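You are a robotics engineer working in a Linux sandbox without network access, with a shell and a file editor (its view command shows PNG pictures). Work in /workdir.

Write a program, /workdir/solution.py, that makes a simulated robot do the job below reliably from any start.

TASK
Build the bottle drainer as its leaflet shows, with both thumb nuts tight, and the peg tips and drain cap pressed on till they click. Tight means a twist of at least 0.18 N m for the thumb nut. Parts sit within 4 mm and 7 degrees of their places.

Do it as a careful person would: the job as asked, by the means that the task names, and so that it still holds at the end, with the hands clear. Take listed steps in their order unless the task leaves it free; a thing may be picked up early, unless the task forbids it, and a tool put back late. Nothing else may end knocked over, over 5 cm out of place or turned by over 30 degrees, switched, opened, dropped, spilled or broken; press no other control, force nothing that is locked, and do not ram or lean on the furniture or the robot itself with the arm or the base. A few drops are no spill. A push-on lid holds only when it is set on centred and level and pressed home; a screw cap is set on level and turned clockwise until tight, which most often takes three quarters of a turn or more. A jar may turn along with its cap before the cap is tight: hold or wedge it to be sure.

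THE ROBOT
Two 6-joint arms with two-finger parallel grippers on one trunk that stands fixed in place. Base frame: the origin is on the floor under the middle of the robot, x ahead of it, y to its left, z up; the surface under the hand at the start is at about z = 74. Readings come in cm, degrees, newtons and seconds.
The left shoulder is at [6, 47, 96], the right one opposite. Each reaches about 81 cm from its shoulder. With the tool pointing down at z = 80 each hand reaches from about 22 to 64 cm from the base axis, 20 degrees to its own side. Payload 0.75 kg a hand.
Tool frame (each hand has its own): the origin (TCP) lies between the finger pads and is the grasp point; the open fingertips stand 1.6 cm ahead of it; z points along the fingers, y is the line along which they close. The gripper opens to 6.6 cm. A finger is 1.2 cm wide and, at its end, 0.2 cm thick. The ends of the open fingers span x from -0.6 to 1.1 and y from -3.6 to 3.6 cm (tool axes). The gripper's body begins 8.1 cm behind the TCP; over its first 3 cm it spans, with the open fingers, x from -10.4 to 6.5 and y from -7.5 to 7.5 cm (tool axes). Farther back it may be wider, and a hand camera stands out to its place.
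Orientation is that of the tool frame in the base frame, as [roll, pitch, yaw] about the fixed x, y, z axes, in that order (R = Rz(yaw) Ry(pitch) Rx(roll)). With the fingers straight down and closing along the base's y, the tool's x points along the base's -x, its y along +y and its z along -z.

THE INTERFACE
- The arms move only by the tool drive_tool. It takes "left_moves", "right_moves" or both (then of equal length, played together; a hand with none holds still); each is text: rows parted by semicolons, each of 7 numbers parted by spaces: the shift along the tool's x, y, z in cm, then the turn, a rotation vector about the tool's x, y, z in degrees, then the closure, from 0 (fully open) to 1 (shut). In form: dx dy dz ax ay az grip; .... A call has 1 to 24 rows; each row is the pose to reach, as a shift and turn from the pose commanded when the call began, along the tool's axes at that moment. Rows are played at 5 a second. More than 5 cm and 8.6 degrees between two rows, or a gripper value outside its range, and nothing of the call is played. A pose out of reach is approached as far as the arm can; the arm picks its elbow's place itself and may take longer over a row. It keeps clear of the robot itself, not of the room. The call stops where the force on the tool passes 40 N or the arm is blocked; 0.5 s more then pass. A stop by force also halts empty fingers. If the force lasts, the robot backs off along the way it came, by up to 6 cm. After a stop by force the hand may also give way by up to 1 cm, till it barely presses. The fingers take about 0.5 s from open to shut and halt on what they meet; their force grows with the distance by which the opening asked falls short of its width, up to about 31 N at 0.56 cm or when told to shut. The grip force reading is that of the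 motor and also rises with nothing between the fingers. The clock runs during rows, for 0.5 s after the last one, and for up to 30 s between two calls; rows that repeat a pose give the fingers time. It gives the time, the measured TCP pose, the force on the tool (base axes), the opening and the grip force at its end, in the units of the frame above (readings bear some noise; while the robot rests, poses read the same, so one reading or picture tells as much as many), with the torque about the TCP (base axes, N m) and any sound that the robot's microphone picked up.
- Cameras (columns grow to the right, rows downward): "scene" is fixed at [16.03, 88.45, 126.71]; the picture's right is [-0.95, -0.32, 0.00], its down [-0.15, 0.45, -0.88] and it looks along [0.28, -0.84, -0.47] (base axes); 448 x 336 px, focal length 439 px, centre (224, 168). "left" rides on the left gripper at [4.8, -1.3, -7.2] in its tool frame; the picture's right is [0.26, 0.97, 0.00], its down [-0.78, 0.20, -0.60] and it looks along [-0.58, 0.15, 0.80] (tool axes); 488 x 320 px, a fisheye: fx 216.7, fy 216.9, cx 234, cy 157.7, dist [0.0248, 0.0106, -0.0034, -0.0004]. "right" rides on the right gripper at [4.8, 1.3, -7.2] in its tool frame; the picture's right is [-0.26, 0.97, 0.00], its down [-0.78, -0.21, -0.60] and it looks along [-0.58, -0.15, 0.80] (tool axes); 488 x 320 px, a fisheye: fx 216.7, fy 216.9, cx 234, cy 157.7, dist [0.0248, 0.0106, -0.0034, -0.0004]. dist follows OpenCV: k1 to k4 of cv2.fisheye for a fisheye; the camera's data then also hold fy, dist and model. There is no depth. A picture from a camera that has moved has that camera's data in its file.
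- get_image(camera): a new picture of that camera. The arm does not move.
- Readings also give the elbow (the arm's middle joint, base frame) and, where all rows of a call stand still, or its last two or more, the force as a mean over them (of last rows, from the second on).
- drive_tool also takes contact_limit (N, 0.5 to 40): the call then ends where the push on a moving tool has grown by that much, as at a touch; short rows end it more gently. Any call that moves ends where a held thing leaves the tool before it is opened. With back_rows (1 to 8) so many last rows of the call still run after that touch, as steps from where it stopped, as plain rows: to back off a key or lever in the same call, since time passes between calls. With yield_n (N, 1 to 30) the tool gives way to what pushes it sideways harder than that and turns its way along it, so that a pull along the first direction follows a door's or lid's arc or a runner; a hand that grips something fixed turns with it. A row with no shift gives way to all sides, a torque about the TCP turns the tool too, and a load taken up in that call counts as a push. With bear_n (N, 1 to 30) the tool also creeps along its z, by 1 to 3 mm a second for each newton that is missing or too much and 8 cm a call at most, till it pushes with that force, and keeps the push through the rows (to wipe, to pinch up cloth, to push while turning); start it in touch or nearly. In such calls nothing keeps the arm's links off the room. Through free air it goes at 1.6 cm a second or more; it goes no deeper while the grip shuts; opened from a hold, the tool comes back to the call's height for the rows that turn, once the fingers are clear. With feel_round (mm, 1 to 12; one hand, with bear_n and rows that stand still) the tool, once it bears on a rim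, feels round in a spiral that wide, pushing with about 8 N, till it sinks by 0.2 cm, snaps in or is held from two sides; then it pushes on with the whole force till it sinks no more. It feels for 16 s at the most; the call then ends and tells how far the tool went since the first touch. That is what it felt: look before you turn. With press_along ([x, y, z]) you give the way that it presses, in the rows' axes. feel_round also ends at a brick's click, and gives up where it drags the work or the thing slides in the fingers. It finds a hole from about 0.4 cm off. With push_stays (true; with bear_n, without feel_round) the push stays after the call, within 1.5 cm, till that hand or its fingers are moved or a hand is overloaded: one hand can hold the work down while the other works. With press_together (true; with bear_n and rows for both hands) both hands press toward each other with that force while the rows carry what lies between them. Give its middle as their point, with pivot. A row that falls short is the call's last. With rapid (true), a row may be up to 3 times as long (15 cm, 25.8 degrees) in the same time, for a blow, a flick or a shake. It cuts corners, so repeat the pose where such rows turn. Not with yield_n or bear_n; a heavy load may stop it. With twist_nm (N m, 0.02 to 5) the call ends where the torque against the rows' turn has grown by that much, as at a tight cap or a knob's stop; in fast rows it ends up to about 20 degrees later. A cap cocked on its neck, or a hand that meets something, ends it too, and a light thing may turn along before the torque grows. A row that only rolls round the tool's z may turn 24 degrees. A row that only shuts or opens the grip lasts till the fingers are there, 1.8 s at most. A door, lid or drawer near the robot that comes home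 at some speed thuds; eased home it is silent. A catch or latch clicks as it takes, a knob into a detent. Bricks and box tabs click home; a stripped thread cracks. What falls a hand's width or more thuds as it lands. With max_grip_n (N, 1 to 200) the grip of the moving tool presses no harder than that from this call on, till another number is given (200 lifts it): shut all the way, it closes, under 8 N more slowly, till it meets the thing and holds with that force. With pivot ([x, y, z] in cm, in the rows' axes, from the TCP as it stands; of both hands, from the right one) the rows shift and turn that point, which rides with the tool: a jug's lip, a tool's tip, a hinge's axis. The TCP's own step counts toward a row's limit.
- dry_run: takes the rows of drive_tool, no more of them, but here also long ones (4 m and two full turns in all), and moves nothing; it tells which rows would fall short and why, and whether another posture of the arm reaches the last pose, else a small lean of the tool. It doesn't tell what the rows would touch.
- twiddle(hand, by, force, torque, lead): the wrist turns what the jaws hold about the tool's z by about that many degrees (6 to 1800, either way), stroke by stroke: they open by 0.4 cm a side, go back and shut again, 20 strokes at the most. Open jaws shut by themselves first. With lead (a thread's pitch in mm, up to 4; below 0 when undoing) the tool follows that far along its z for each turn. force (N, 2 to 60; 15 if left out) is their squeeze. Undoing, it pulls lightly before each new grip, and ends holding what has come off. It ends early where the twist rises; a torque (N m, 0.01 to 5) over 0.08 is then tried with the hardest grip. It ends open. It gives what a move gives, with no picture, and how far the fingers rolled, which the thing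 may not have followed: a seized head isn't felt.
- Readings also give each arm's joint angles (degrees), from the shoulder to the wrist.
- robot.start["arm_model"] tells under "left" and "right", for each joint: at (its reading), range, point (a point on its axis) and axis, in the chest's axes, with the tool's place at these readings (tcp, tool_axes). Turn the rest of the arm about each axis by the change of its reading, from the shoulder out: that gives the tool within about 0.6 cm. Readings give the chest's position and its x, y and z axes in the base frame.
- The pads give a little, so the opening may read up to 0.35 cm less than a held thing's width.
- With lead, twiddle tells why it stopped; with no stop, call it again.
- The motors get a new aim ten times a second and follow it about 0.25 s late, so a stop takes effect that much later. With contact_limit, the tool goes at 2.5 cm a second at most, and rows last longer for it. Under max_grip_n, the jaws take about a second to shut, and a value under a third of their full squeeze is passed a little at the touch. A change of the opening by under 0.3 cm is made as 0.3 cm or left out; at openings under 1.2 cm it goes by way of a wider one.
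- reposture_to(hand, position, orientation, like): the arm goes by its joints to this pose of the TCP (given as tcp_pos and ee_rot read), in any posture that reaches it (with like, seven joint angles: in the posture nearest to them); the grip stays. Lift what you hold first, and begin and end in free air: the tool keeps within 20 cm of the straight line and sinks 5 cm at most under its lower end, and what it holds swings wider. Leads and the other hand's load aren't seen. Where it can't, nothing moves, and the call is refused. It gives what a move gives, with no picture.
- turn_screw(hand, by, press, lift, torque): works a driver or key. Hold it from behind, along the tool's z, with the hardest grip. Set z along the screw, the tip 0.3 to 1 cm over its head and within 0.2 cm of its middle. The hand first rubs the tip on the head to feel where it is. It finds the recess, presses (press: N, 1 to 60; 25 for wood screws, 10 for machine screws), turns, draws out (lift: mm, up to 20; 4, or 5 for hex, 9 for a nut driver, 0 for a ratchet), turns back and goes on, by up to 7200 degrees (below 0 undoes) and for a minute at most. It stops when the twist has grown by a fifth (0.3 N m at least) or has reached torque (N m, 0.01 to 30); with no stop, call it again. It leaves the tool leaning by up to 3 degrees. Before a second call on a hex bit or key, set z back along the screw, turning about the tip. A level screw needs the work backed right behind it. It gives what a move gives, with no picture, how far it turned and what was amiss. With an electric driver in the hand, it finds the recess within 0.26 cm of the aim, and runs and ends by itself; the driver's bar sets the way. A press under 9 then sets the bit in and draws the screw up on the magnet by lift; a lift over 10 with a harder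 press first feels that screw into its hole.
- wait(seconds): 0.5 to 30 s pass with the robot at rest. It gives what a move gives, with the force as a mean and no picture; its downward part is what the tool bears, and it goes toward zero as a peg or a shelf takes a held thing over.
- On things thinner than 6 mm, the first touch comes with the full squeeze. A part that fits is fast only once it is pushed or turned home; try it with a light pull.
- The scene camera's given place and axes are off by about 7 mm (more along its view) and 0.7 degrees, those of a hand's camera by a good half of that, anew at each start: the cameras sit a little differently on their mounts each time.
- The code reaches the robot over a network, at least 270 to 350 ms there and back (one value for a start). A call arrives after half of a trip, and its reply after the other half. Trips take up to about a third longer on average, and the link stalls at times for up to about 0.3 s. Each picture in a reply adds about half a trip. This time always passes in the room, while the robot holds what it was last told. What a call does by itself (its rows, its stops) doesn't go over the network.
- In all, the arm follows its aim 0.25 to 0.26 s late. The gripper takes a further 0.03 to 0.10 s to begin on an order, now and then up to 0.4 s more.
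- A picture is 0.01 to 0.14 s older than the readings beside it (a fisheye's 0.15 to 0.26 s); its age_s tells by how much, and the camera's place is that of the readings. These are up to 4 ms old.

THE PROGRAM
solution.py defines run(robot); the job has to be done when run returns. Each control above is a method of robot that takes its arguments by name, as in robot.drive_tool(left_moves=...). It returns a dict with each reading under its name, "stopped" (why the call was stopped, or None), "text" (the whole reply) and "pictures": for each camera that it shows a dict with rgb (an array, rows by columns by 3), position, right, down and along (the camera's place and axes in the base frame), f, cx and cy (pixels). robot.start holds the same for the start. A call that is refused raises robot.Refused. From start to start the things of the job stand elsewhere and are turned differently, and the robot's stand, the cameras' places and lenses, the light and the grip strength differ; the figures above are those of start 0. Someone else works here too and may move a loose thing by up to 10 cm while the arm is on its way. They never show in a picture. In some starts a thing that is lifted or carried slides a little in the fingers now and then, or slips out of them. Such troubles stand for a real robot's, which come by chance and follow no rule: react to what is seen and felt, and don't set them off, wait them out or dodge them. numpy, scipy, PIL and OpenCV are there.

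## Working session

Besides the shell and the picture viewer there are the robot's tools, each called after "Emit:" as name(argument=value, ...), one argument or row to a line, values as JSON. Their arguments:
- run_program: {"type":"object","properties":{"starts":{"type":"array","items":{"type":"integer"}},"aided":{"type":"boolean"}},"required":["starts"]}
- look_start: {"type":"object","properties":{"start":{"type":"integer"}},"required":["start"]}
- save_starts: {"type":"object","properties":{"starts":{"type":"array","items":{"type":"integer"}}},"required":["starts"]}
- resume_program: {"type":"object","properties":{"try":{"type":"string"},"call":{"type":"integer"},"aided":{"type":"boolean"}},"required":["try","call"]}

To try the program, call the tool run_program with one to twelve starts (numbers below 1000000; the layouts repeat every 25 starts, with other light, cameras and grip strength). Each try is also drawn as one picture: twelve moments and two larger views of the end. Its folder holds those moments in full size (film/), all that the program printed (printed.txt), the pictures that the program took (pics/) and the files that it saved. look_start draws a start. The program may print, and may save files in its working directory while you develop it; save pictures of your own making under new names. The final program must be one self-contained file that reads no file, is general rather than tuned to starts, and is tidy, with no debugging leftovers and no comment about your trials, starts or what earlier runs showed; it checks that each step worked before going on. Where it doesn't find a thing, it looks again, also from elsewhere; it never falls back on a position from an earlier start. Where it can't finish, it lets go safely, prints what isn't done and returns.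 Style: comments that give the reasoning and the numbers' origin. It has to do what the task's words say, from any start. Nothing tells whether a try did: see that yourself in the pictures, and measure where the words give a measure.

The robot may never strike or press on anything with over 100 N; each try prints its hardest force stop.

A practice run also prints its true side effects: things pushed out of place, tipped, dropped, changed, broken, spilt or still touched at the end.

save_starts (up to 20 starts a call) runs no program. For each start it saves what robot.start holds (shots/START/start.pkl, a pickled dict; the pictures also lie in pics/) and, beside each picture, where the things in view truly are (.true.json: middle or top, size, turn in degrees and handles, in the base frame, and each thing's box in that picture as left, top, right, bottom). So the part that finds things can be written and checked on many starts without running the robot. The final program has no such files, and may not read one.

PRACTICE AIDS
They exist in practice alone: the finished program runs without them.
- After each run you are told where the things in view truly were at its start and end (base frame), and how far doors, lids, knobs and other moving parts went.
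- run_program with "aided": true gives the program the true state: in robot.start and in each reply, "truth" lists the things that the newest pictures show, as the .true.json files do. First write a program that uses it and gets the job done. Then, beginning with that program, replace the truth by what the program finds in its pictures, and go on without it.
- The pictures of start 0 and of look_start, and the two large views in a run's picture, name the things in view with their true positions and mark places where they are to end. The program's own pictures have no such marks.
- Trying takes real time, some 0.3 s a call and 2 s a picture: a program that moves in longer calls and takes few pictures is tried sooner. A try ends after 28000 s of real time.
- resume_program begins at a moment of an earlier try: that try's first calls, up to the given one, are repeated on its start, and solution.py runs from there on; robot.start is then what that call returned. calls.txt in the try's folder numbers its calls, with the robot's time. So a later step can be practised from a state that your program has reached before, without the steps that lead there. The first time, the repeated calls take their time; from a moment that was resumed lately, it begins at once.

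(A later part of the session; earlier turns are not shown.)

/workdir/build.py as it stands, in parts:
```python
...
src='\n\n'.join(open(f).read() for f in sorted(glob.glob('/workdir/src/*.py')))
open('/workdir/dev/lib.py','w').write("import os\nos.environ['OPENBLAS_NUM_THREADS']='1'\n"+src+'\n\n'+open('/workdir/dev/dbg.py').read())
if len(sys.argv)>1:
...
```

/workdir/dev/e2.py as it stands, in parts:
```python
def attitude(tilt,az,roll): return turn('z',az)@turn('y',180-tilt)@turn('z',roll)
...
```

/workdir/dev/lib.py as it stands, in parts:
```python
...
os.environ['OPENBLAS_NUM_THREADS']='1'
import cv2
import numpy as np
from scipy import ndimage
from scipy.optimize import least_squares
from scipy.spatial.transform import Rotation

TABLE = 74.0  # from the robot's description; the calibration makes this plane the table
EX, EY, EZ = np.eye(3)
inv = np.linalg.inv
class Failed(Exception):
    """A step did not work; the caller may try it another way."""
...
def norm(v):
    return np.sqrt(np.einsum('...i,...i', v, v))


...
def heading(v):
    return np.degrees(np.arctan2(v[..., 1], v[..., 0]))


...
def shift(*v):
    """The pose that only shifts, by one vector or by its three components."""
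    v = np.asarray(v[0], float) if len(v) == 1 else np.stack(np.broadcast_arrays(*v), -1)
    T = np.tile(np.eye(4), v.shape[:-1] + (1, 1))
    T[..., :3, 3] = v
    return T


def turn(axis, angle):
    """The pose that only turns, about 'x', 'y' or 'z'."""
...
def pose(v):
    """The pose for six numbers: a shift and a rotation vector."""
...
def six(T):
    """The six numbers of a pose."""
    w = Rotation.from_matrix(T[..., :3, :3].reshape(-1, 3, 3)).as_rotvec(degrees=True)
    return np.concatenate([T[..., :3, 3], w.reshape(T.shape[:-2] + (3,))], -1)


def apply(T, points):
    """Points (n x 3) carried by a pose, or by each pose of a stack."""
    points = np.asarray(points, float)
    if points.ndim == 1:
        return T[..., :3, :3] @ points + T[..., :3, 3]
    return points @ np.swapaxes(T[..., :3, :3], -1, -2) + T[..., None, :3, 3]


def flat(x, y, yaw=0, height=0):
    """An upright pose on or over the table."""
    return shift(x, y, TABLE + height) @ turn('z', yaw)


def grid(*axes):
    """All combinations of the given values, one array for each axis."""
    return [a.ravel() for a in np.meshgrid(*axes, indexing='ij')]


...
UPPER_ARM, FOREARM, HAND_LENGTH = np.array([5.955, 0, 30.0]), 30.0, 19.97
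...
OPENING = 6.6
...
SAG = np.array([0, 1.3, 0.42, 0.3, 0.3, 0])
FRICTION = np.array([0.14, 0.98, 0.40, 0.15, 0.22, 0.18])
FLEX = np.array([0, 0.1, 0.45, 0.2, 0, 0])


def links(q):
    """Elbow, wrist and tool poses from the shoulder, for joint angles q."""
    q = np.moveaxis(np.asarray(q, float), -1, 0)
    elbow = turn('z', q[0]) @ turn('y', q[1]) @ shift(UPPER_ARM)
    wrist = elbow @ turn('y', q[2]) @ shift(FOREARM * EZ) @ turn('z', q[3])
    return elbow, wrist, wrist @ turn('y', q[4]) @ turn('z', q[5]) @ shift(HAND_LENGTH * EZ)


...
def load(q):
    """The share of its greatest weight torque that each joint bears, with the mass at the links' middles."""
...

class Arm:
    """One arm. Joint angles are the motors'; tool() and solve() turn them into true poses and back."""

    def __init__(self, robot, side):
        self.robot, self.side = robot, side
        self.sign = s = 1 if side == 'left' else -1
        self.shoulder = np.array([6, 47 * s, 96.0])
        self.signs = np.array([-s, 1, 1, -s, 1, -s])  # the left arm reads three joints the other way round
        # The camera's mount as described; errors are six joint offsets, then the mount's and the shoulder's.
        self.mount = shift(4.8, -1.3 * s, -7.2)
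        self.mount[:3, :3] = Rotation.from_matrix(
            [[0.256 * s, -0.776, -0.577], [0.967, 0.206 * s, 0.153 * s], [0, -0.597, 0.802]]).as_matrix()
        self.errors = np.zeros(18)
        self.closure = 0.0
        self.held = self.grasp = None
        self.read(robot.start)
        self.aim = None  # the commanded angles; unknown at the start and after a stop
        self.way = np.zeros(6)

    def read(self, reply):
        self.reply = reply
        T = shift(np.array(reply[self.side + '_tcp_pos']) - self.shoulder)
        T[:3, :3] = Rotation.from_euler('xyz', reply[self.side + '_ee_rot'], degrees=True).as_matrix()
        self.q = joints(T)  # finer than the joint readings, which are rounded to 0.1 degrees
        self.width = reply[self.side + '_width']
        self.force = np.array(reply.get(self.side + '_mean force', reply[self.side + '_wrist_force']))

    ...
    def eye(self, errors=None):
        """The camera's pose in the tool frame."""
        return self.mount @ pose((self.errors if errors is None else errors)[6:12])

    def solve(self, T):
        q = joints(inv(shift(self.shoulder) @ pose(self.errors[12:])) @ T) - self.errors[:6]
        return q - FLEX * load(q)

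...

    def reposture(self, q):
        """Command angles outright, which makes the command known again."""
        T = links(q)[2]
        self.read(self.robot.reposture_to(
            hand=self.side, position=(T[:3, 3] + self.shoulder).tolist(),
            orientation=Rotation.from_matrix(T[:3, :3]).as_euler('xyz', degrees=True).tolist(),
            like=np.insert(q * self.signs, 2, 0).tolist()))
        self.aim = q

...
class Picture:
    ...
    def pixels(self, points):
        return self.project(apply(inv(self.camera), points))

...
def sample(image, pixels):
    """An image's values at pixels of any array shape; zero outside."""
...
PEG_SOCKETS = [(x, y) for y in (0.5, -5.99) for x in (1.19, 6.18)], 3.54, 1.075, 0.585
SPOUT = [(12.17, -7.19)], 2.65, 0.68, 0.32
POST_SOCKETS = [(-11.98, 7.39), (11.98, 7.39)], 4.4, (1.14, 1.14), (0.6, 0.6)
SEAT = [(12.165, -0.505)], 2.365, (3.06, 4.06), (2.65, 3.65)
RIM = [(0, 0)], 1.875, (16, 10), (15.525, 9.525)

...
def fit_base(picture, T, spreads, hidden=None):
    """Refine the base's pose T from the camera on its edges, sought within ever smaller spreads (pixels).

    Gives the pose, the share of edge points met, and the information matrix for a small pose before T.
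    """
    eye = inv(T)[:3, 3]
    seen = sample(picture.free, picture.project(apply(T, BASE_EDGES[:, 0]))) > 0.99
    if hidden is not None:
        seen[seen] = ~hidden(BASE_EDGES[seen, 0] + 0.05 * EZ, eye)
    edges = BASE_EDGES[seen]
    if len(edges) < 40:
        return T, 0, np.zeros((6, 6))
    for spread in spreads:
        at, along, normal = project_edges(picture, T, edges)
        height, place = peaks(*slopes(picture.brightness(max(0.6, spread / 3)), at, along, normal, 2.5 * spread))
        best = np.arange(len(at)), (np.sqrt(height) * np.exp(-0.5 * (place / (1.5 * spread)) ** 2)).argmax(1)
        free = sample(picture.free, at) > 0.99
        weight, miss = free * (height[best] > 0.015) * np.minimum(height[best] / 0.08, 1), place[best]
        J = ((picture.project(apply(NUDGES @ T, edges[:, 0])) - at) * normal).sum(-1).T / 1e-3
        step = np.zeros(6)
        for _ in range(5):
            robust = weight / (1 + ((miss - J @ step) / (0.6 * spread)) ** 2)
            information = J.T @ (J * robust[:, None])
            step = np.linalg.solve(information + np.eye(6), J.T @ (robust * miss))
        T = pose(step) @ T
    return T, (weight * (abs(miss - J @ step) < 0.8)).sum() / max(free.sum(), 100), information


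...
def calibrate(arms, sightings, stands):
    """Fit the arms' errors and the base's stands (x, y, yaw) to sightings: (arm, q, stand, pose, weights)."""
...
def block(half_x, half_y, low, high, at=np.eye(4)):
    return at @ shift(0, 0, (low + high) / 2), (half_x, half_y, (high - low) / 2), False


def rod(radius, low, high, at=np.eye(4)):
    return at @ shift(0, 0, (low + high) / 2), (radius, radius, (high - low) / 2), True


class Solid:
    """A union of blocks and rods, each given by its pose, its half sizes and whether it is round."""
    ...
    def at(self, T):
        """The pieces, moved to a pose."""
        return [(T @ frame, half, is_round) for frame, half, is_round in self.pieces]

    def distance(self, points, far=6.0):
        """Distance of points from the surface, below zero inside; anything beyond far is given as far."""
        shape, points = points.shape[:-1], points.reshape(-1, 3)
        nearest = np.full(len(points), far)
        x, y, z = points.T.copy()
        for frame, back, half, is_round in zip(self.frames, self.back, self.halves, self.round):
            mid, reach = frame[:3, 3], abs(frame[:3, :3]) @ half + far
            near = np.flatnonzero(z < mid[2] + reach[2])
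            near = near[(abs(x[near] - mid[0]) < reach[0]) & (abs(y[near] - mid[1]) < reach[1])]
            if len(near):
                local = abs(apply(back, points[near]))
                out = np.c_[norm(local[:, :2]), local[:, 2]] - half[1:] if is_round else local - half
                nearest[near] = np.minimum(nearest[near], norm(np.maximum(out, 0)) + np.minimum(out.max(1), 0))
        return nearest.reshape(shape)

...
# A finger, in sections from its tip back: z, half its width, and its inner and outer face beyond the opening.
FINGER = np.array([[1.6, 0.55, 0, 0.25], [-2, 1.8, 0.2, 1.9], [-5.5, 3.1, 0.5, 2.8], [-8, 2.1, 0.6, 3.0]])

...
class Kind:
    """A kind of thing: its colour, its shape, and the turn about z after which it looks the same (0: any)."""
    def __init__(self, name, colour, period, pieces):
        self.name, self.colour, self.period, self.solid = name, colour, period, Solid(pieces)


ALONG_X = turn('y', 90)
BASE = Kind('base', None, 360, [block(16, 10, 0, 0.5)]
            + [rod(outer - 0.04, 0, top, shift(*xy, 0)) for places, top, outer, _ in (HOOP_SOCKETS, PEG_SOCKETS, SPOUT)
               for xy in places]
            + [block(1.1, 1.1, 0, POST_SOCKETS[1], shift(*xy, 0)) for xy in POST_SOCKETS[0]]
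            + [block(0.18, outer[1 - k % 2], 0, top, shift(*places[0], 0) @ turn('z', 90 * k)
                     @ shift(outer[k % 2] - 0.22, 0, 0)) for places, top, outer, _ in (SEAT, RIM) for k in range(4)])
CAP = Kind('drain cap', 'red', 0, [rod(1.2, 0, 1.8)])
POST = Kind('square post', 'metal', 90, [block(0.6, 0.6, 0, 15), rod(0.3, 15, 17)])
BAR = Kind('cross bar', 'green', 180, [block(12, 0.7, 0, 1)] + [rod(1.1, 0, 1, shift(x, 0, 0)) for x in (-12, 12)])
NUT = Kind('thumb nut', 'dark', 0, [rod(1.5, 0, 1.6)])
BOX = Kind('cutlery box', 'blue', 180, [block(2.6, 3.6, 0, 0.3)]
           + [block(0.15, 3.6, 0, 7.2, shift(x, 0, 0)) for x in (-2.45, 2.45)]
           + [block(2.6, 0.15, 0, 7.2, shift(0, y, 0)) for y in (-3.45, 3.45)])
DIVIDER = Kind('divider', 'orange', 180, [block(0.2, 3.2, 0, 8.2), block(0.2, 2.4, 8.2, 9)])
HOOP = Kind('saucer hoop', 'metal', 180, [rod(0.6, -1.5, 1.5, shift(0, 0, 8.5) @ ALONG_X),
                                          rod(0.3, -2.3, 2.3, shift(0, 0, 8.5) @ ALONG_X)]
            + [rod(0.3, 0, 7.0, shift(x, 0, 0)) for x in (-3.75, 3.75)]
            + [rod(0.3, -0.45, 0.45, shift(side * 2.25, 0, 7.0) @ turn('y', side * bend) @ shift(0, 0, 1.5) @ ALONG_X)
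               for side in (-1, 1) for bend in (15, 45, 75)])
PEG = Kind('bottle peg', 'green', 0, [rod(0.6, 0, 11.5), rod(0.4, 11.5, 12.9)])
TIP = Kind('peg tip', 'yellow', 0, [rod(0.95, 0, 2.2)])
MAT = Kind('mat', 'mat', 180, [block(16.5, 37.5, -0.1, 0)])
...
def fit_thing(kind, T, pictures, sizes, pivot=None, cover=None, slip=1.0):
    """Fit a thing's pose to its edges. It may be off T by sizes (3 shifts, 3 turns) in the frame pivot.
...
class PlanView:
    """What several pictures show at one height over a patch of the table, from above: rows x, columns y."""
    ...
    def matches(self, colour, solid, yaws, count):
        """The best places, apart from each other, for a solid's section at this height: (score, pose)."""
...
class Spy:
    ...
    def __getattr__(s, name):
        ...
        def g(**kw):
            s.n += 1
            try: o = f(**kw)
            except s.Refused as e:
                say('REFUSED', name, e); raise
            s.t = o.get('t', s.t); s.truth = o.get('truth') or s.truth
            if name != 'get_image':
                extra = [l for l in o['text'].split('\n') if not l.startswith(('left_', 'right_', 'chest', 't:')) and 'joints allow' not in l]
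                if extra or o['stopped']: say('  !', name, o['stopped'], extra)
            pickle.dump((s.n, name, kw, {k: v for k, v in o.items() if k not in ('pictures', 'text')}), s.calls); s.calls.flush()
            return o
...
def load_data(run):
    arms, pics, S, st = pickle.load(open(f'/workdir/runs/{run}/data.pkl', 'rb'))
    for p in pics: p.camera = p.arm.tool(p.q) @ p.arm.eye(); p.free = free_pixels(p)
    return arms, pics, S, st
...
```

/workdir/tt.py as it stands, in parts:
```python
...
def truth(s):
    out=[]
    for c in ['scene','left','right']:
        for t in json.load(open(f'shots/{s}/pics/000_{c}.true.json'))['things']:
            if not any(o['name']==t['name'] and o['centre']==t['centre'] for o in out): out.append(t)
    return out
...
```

View /workdir/v/a.png

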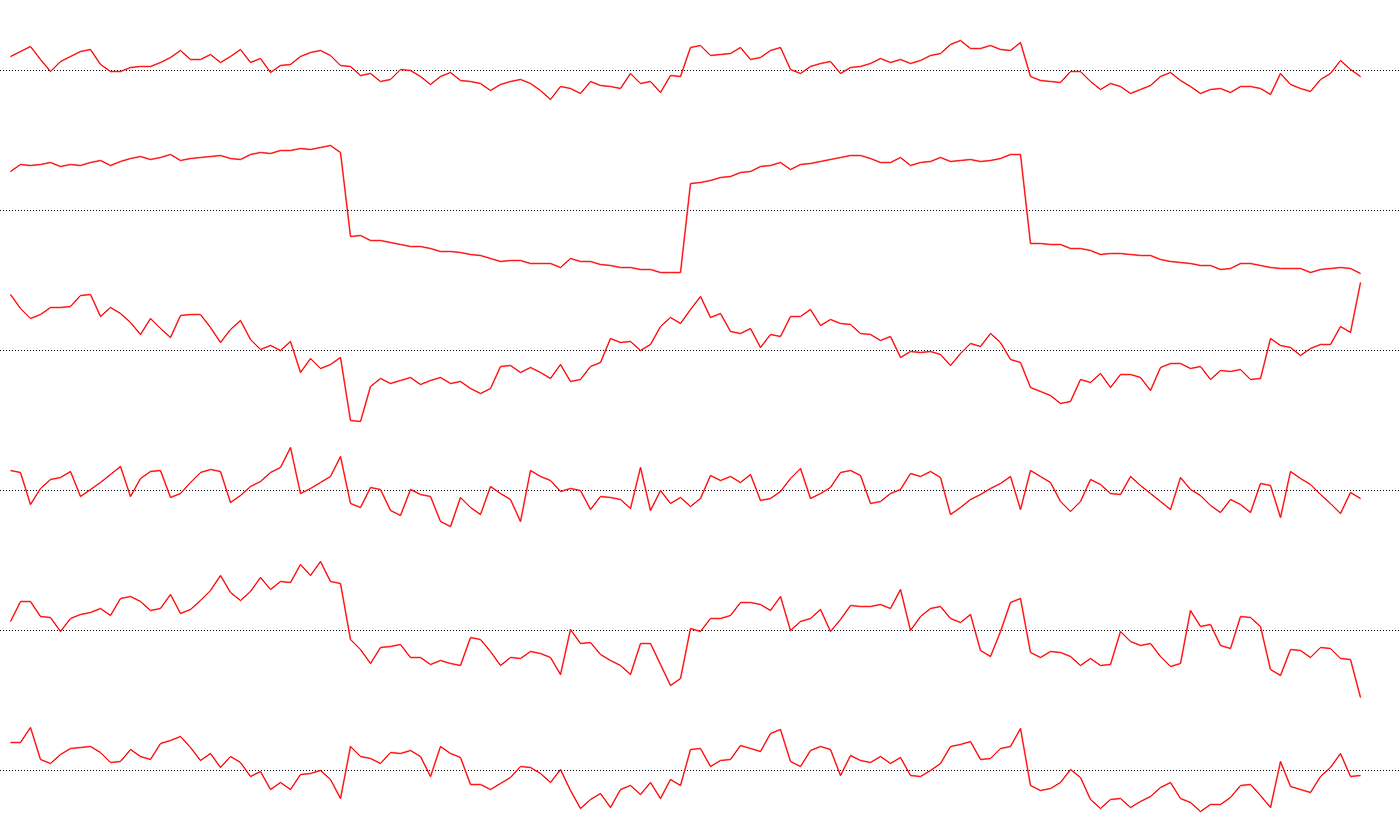

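```bash
cd /workdir; python - <<'E'
import re
def sub(f,a,b,n=1):
    s=open(f).read(); assert a in s,(f,a); open(f,'w').write(s.replace(a,b) if n==0 else s.replace(a,b,n))
f='src/c_base.py'
for a,b in [(', 2.74,',', 2.64,'),(', 3.54,',', 3.44,'),(', 2.65, 0.68',', 2.55, 0.68'),(', 4.4,',', 4.3,'),(', 2.365,',', 2.265,'),(', 1.875,',', 1.775,')]: sub(f,a,b)
sub(f,"    Gives the pose, the share of edge points met, and the information matrix for a small pose before T.","    Gives the pose, the share of edge points met (-1 if too few are in view), and the information matrix for\n    a small pose before T.")
sub(f,"    if len(edges) < 40:\n        return T, 0,","    if len(edges) < 100:\n        return T, -1,")
f='src/e_parts.py'
sub(f,"[rod(1.5, 0, 1.6)]","[rod(1.4, 0, 1.5), rod(0.32, 1.5, 1.51)]")
s=open(f).read(); s=s[:s.index("MAT = ")]+'''MAT = Kind('mat', 'mat', 180, [block(19, 38, -0.1, 0)])
RACK = Kind('rack', 'wood', 180, [block(5.5, 8.4, 0, 2.4)])
STAND = Kind('stand', 'wood', 180, [block(2.7, 3.2, 0, 2.4)])
'''; open(f,'w').write(s)
sub('src/d_shapes.py','''    def distance(self''','''    def balls(self, least):
        """Balls (x, y, z, radius) that fill the pieces, none with a radius under least."""
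        balls = []
        for frame, half in zip(self.frames, self.halves):
            radius = max(half.min(), least)
            spans = [np.linspace(-h, h, int(h / radius * 1.3 + 1.7)) if h > 0.25 * radius else [0] for h in half - radius]
            balls += [(*centre, radius) for centre in apply(frame, np.stack(grid(*spans), -1))]
        return np.array(balls)

    def distance(self''')
sub('src/d_shapes.py','[[1.6, 0.55, 0, 0.25], [-2, 1.8, 0.2, 1.9]','[[1.7, 0.7, 0, 0.3], [-2, 1.8, 0.2, 1.9]')
sub('src/a_geom.py','def grid(','''def attitude(tilt, azimuth, roll):
    """The tool leaning from straight down towards an azimuth; without roll its camera is on the near side."""
    return turn('z', azimuth) @ turn('y', 180 - tilt) @ turn('z', roll)


def grid(''')
sub('src/a_geom.py','from scipy.optimize import least_squares\n','')
sub('src/a_geom.py','import cv2\n','from functools import lru_cache\n\nimport cv2\n')
sub('dev/dbg.py',"'chest', 't:'))","'chest', 't:', 'stops so far'))")
s=open('src/b_arm.py').read(); s=s[:s.index("    def reposture(")]
s=s.replace('''FLEX = np.array([0, 0.1, 0.45, 0.2, 0, 0])
''','''FLEX = np.array([0, 0.1, 0.45, 0.2, 0, 0])
STIFFNESS = np.array([370, 370, 370, 300, 300, 100])  # N cm for each degree off the command, from pushes on the table
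''').replace('''class Arm:''','''@lru_cache
def hand(sign, width):
    """The hand's shape and the balls that fill it, as the other hand's camera shows it; the body has 0.6 cm to spare."""
    fingers = [block(half, (outer - inner) / 2, low, high, shift(0, side * (width + inner + outer) / 2, 0))
               for side in (-1, 1)
               for low, high, half, inner, outer in ((0.6, 1.7, 0.9, 0, 0.55), (-0.7, 0.6, 1.3, 0, 1.2),
                                                     (-2.5, -0.7, 1.9, 0.1, 1.9), (-5, -2.5, 2.8, 0.3, 2.7),
                                                     (-8, -5, 3.1, 0.4, 3.1))]
    solid = Solid(fingers + [block(2.7, 8.6, -11.4, -7.4), block(2.2, 1.5, -10, -6.8, shift(4.7, -1.3 * sign, 0)),
                             block(5.5, 3.5, -15, -9.5, shift(-7.3, 0, 0)), rod(4, -24, -10)])
    return solid, solid.balls(0.25)


class Arm:''').replace('''        self.aim = None  # the commanded angles; unknown at the start and after a stop
''','''        self.aim = None  # the commanded angles; unknown at the start and after a row fell short
        self.goal = self.q  # the angles that the command is meant to bring about
''')
s+='''    def balls(self, q, width, kind=None, grasp=None):
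        """Centres and radii of balls over hand, forearm and a held part, for a stack of angles."""
        elbow, wrist, tool = shift(self.shoulder) @ pose(self.errors[12:]) @ links(q + self.errors[:6] + FLEX * load(q))
        own = hand(self.sign, round(width, 1))[1]
        centres = [apply(tool, own[:, :3]), np.linspace(elbow[:, :3, 3], wrist[:, :3, 3], 7, axis=1)]
        radii = [own[:, 3], np.full(7, 5.0)]
        if kind is not None:
            centres.append(apply(tool @ grasp, kind.balls[:, :3]))
            radii.append(kind.balls[:, 3])
        return np.concatenate(centres, 1), np.concatenate(radii)

    def pieces(self, q=None):
        """Hand and forearm as pieces of a solid."""
        q = self.q if q is None else q
        _, wrist, tool = links(q + self.errors[:6])
        T = self.tool(q)
        return hand(self.sign, round(self.width, 1))[0].at(T) + [rod(4.5, -FOREARM - 4, 3, T @ inv(tool) @ wrist)]

    def reposture(self, q):
        """Command angles outright, which makes the command known again."""
        T = links(q)[2]
        self.read(self.robot.reposture_to(
            hand=self.side, position=(T[:3, 3] + self.shoulder).tolist(),
            orientation=Rotation.from_matrix(T[:3, :3]).as_euler('xyz', degrees=True).tolist(),
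            like=np.insert(q * self.signs, 2, 0).tolist()))
        self.aim, self.goal = q, self.q

    def send(self, aims, **options):
        """Play commanded angles as rows, with rows put in between where a step is too long for one."""
        if self.aim is None:
            self.reposture(self.q - SAG * load(self.q))
        rows = [self.aim]
        for aim in aims:
            T = links(np.linspace(rows[-1], aim, 9))[2]
            step = six(inv(T[:-1]) @ T[1:]) * 8
            count = int(max(norm(step[:, :3]).max() / 4.8, norm(step[:, 3:]).max() / 8.3)) + 1
            rows += list(np.linspace(rows[-1], aim, count + 1)[1:])
        for part in np.array_split(rows[1:], (len(rows) - 2) // 24 + 1):
            text = '; '.join(' '.join('%.4f' % x for x in [*row, self.closure])
                             for row in six(inv(links(self.aim)[2]) @ links(part)[2]))
            self.read(self.robot.drive_tool(**{self.side + '_moves': text}, **options))
            self.aim = part[-1]
            if self.reply['stopped'] or 'out of reach' in self.reply['text']:
                self.aim = self.q if 'now the measured one' in self.reply['text'] else None
                self.goal = self.q
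                return False
        return True

    def lead(self, path):
        """The commands that make the joints follow a path: ahead of it by their sag and friction."""
        aims = []
        for q, sag in zip(path, SAG * load(np.array(path))):
            # A joint's lead swings over within 0.1 degrees of travel, so that a resting joint is left alone.
            self.way = np.clip(self.way + (q - self.goal) / 0.05, -1, 1)
            aims.append(q - sag + FRICTION * self.way)
            self.goal = q
        return aims

    def follow(self, path, rest=0):
        """Move along joint angles and rest for some rows."""
        if not self.send(self.lead(list(path) + [path[-1]] * rest)):
            raise Failed('the %s arm was stopped: %s' % (self.side, self.reply['stopped'] or 'out of reach'))

    def line(self, goal, step, start=None):
        """Joint angles along the straight line to a tool pose, step cm (or four times as many degrees) apart."""
        start = self.tool(self.goal) if start is None else start
        whole = six(inv(start) @ goal)
        count = int(max(norm(whole[:3]), norm(whole[3:]) / 4) / step) + 1
        return self.solve(start @ pose(np.linspace(0, 1, count + 1)[1:, None] * whole))

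    def slide(self, goal, step=1.0, rest=0):
        self.follow(self.line(goal, step), rest)

    def jaws(self, width, rows=1, **options):
        """Open or shut the fingers where the hand stands."""
        self.closure = float(np.clip(1 - width / OPENING, 0, 1))
        if rows:
            self.send(self.lead([self.goal] * rows), **options)

    def strain(self, point, force):
        """The offsets of the command with which the joints put just this force on a point.

        A command that merely lay deeper would push sideways as hard as down, since the arm is not equally
        stiff in all directions.
        """
        T = self.tool(self.q + np.eye(6) * 0.01) @ inv(self.tool())
        return (apply(T, point) - point) @ force / np.radians(0.01) / STIFFNESS

    def part(self):
        """The pose of the part in the hand."""
        return self.tool() @ self.grasp
'''
s=s.replace("        self.width = reply","        self.clicks += 'click' in reply.get('text', '')\n        self.width = reply").replace("        self.closure = 0.0\n","        self.closure = 0.0\n        self.clicks = 0\n")
open('src/b_arm.py','w').write(s)
sub('src/e_parts.py',"period, Solid(pieces)\n","period, Solid(pieces)\n        self.balls = self.solid.balls(0.5)\n        self.height = (self.solid.frames[:, 2, 3] + (abs(self.solid.frames[:, 2, :3]) * self.solid.halves).sum(1)).max()\n")
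E
cat > src/g_scene.py <<'E'
# ---------------------------------------------------------------- the scene

class Thing:
    """A thing on the table; place is its pose on the base once it is fitted."""

    def __init__(self, kind, T, holder=None):
        self.kind, self.pose, self.holder, self.place = kind, T, holder, None

    def middle(self):
        return apply(self.pose, self.kind.height / 2 * EZ)


# For each kind that lies about loose: how many the leaflet lists, and the height at which it is looked for.
LOOSE = {BOX: (1, 6), DIVIDER: (1, 6), BAR: (1, 0.8), CAP: (1, 1.3), TIP: (4, 1.3), NUT: (2, 1.3)}
COUNTS = {PEG: 4, POST: 2, HOOP: 4, **{kind: count for kind, (count, _) in LOOSE.items()}}
SURE = 0.27  # the share of an outline that must be met: real parts give 0.35 to 0.9, chance 0.2 at most
FLAT_SIZES = np.array([0.4, 0.4, 0.03, 0, 0, 5])


def nearest(pictures, point, count):
    """The pictures that show a point from nearest."""
    showing = [p for p in pictures if sample(p.free, p.pixels(point)) > 0.99]
    return sorted(showing, key=lambda p: norm(p.camera[:3, 3] - point))[:count]


class Scene:
    """What stands where. The kit lies on a mat; whatever is beside or behind the mat is kept clear of as a whole."""

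    def __init__(self):
        self.base = self.mat = None
        self.things = []

    def of(self, kind):
        return [thing for thing in self.things if thing.kind is kind]

    def pieces(self, but=()):
        return [piece for thing in self.things if thing not in but and thing.pose is not None
                for piece in thing.kind.solid.at(thing.pose)]

    def room(self):
        """The table, the robot's trunk, and the space kept for other people's things."""
        pieces = [block(200, 200, 0, TABLE), block(15, 60, 0, 92)]
        if self.mat is None:  # until the survey is done, all is taken to be as tall as the posts
            return pieces + [block(200, 200, 0, TABLE + 19)]
        depth, width, _ = MAT.solid.halves[0]
        return pieces + [block(40, 30, 0, 10.5, self.mat @ shift(0, side * (width + 36), 0)) for side in (-1, 1)] + [
            block(20, 30, 0, 24, self.mat @ shift(depth + 11, -width - 35.5, 0)),  # a tap and a leaflet, far right
            block(40, 30, 0, 20, self.mat @ shift(0, -width - 52, 0)),
            block(10, 100, 0, 36, self.mat @ shift(depth + 3.5, 0, 0) @ turn('y', 15) @ shift(10, 0, 0))]  # our leaflet

    def move_base(self, T):
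        self.base.pose = T
        for thing in self.things:
            if thing.place is not None:
                thing.pose = T @ thing.place

    def is_free(self, kind, T):
        """Whether a thing at T would stand on or just by the mat, and not inside another."""
        middle = apply(T, min(kind.height / 2, 6) * EZ)
        in_base = (abs(apply(inv(self.base.pose), middle)[:2]) < RIM[2]).all()
        return ((abs(middle - self.mat[:3, 3])[:2] < MAT.solid.halves[0, :2] + (-2 if kind is RACK else 4.5)).all()
                and not in_base and Solid(self.pieces()).distance(middle) > 0.7)

    def gather(self, kind, guesses, pictures, sizes, count, holder=None):
        """Fit a kind at each guess, and keep the best fits until there are count of the kind."""
        cover = Solid(self.pieces())
        fits = [fit_thing(kind, T, nearest(pictures, apply(T, 0.7 * kind.height * EZ), 6), sizes, cover=cover)
                for T in guesses]
        for T, share, _ in sorted(fits, key=lambda fit: -fit[1]):
            if len(self.of(kind)) < count and share > SURE and self.is_free(kind, T):
                self.things.append(Thing(kind, T, holder))
                self.things[-1].share = share  # DEV

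    def survey(self, pictures):
        """Find in the pictures whatever is not yet known."""
        if self.mat is None:
            view = PlanView(pictures, self.base.pose[:2, 3] - (6, 0), (34, 54), 0)
            self.mat = view.matches('mat', MAT.solid, [0], 1)[0][1]
        views = lru_cache(lambda height: PlanView(pictures, self.mat[:3, 3], MAT.solid.halves[0, :2] + 7, height))

        def guesses(kind, height, count, solid=None):
            yaws = np.arange(0, kind.period or 1, 3 if kind is BAR else 6)
            found = views(height).matches(kind.colour, solid or kind.solid, yaws, 60)
            return [T for _, T in found if self.is_free(kind, T)][:count]

        if len(self.of(RACK)) < 2:
            self.gather(RACK, guesses(RACK, 2.3, 6), pictures, 2 * FLAT_SIZES, 2)
        if any(len(self.of(kind)) < COUNTS[kind] for kind in (PEG, POST, HOOP)):
            self.survey_racks(pictures, views(6))
        for kind, (count, height) in LOOSE.items():
            if len(self.of(kind)) >= count:
                continue
            if kind is DIVIDER:  # it leans a little in a slotted stand, half a cm over the table
                self.gather(kind, [T @ shift(0, 0, 0.5) for T in guesses(kind, height, 2)], pictures,
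                            FLAT_SIZES + (0, 0, 0, 0.5, 3, 0), count)
                for divider in self.of(kind):
                    divider.holder = Thing(STAND, flat(*divider.pose[:2, 3], heading(divider.pose[:3, 1]) - 90))
                    self.things.append(divider.holder)
            else:  # seen from many sides, the open box looks filled
                filled = Solid([block(2.6, 3.6, 0, 7.2)]) if kind is BOX else None
                self.gather(kind, guesses(kind, height, count + (8 if kind is NUT else 2), filled), pictures,
                            FLAT_SIZES * (2 if kind is BOX else 1), count)

    def survey_racks(self, pictures, view):
        """One rack holds pegs and posts in 2 x 3 holes 6 cm apart, the other hoops 4.2 cm apart that lean either way."""
        holes = shift(*grid((-3, 3), (-6, 0, 6)), 0.4)
        green = ndimage.maximum_filter(view.votes('green'), 5)
        for rack in self.of(RACK):
            votes = sample(green, ((rack.pose @ holes)[:, :2, 3] - view.corner)[:, ::-1] / view.CELL)
            if (votes > 0.4).sum() >= 2:
                order = rack.pose @ holes[np.argsort(-votes)]
                self.gather(PEG, order[:4], pictures, (0.2, 0.2, 0.03, 1.5, 1.5, 0), 4, rack)
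                self.gather(POST, order[4:], pictures, (0.15, 0.15, 0.03, 1.2, 1.2, 2), 2, rack)
            else:
                self.gather(HOOP, rack.pose @ shift(0, 4.2 * np.arange(-1.5, 2), 0.35), pictures,
                            (0.15, 0.2, 0.03, 7, 0.5, 1), 4, rack)
E
python build.py; cat >> dev/dbg.py <<'E'
def refit_survey(s):
    arms, pics, S, st = load_data(f'007_start{s}'); pics = [p for p in pics if p.tag in ('first', 'survey')]
    S = [(a, q, i, T @ shift(0, 0, .1), w) for a, q, i, T, w in S]; calibrate(arms, S, st)
    for p in pics: p.camera = p.arm.tool(p.q) @ p.arm.eye()
    sc = Scene(); sc.base = Thing(BASE, flat(*st[0])); sc.things.append(sc.base); sc.survey(pics)
    return arms, pics, S, st, sc
def _kind(n): return [k for k in globals().values() if isinstance(k, Kind) and k.name == n][0]
Kind.__reduce__ = lambda s: (_kind, (s.name,))
E
python build.py; cat > t9.py <<'E'
import sys; sys.path.insert(0,'dev')
from lib import *
import tt
for s in map(int,sys.argv[1:]):
    t=time.time(); arms,pics,S,st,sc=refit_survey(s); tr=tt.truth(s)
    def err(th):
        c=[np.array(t['centre']) for t in tr if t['name'].split()[-1]==th.kind.name.split()[-1]]
        e=min([norm(x-th.middle()) for x in c]+[9]); return '%.2f'%th.share+('' if e<.6 or th.kind in(TIP,NUT,CAP,RACK) else '(%.1f)'%e)
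    print(s,sc.mat[:2,3],*[k.name.split()[-1]+('!!' if len(sc.of(k))!=COUNTS.get(k,2) else '')+' '+' '.join(err(th) for th in sc.of(k)) for k in [RACK,*COUNTS]],'%.1fs'%(time.time()-t))
    if s<3: print(*[six(inv(th.holder.pose)@th.pose)[[0,1,3,4]] for th in sc.of(PEG)+sc.of(POST)+sc.of(HOOP)])
E
python t9.py 0 1 2 3 4 5 & python t9.py 6 7 8 9 10 11; wait
```

```text
0 [44.62 10.32] rack 0.58 0.48 peg 0.51(0.6) 0.50(0.7) 0.46 0.39(0.7) post 0.80 0.78(0.6) hoop 0.77 0.75 0.74 0.72 box 0.67 divider 0.44 bar 0.78 cap 0.73 tip 0.66 0.64 0.60 0.58 nut 0.61 0.50 7.9s
[ 3.11 -0.1  -0.12 -0.61] [-3.03  5.87 -0.28  0.21] [ 3.06  5.92 -0.13  0.04] [-3.02 -0.07 -0.01  0.22] [ 3.06 -5.98 -0.16  0.06] [-2.98 -6.04 -0.11  0.22] [ 0.02 -2.65 -8.18  0.1 ] [ 0.05  1.52 -8.32  0.16] [ 0.05  5.69 -8.65  0.05] [ 0.02 -6.54  9.41 -0.1 ]
1 [49.56  9.95] rack 0.55 0.45 peg 0.59 0.59 0.53 0.51 post 0.70 0.69 hoop 0.73 0.73 0.70 0.65 box 0.49 divider 0.37 bar 0.77 cap 0.63 tip 0.68 0.66 0.61 0.59 nut 0.68 0.54 8.2s
[-3.    5.97 -0.12 -0.14] [ 3.05 -0.04 -0.24 -0.12] [ 3.06  6.   -0.2  -0.03] [-3.02 -0.03 -0.37 -0.12] [-2.99 -6.03 -0.26  0.28] [ 3.05 -5.97 -0.2   0.03] [ 0.08 -1.86 -9.17 -0.08] [ 0.05  2.4  -8.78 -0.04] [ 0.05  6.52 -9.44  0.09] [ 0.09 -5.85  7.64 -0.21]
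2 [54.   10.23] rack 0.60 0.45 peg 0.48 0.47 0.47 0.37 post 0.73 0.64 hoop 0.80 0.78(0.6) 0.78 0.77(0.6) box 0.76 divider 0.46 bar 0.79 cap 0.63 tip 0.66 0.65 0.64 0.63 nut 0.60 0.57 7.7s
[-3.15  0.03  0.02  0.54] [-2.97  5.92 -0.57  0.02] [ 3.07  5.94 -0.47 -0.13] [ 3.02 -0.   -0.24 -0.08] [-3.04 -6.03 -0.24  0.15] [ 3.03 -6.01 -0.13 -0.06] [-0.01 -1.89 -9.19  0.05] [ 0.04  6.54 -8.91  0.06] [-0.02 -5.79  8.27 -0.17] [ 0.05  2.36 -8.74  0.04]
3 [54.03 -4.99] rack 0.58 0.50 peg 0.37 0.36 0.34 0.32 post 0.71 0.68 hoop 0.77 0.77 0.75 0.70 box 0.66 divider 0.36 bar 0.81 cap 0.58 tip 0.66 0.64 0.61 0.61 nut 0.63 0.52 7.9s
4 [54.77  4.94] rack 0.58 0.53 peg 0.61(1.1) 0.55(1.1) 0.51(1.1) 0.48(1.2) post 0.73(1.2) 0.72(1.2) hoop 0.80(0.7) 0.78(0.7) 0.78(0.8) 0.78(0.8) box 0.70 divider 0.52 bar 0.83(0.8) cap 0.60 tip 0.67 0.66 0.63 0.55 nut 0.71 0.67 8.2s
5 [49.24  5.66] rack 0.56 0.49 peg 0.53 0.50 0.45 0.44 post 0.71 0.62 hoop 0.79 0.78 0.75 0.75 box 0.45 divider 0.36 bar 0.78 cap 0.70 tip 0.75 0.71 0.61 0.57 nut 0.70 0.54 7.6s
6 [44.28 14.38] rack 0.61 0.40 peg 0.51(0.7) 0.44(0.6) 0.42 0.40(0.7) post 0.77 0.76(0.7) hoop 0.75 0.74 0.71 0.68 box 0.73 divider 0.38 bar 0.79 cap 0.70 tip 0.68 0.67 0.66 0.66 nut 0.65 0.65 8.0s
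7 [49.27  4.3 ] rack 0.55 0.40 peg 0.57 0.51 0.51 0.44 post 0.29(9.0) 0.28(7.9) hoop 0.78 0.77 0.75 0.74 box 0.49 divider 0.39 bar 0.77 cap 0.70 tip 0.57 0.54 0.51 0.50 nut 0.57 0.55 8.0s
8 [49.54  3.06] rack 0.52 0.31 peg 0.62 0.61 0.56 0.55 post 0.81 0.70 hoop 0.78 0.77 0.75 0.74 box 0.58 divider 0.31 bar 0.90 cap 0.73 tip 0.72 0.57 0.52 0.51 nut 0.64 0.53 8.0s
9 [43.98  0.86] rack 0.62 0.45 peg 0.68 0.52 0.52 0.43 post 0.83 0.78 hoop 0.77 0.76 0.74 0.74 box 0.33(1.6) divider 0.54 bar 0.84 cap 0.69 tip 0.65 0.65 0.64 0.62 nut 0.59 0.53 8.1s
10 [48.84  4.18] rack 0.57 0.49 peg 0.70(0.6) 0.60 0.60 0.52 post 0.72(0.6) 0.71(0.7) hoop 0.79(0.8) 0.78(0.8) 0.78(0.8) 0.75(0.8) box 0.69 divider 0.52 bar 0.78 cap 0.60 tip 0.72 0.67 0.61 0.57 nut 0.75 0.62 7.9s
11 [43.84 15.45] rack 0.57 0.50 peg 0.52 0.52 0.48 0.42 post 0.76 0.74 hoop 0.82 0.80 0.77 0.76 box 0.61 divider 0.45 bar 0.85 cap 0.66 tip 0.64 0.63 0.59 0.51 nut 0.61 0.55 7.6s
```

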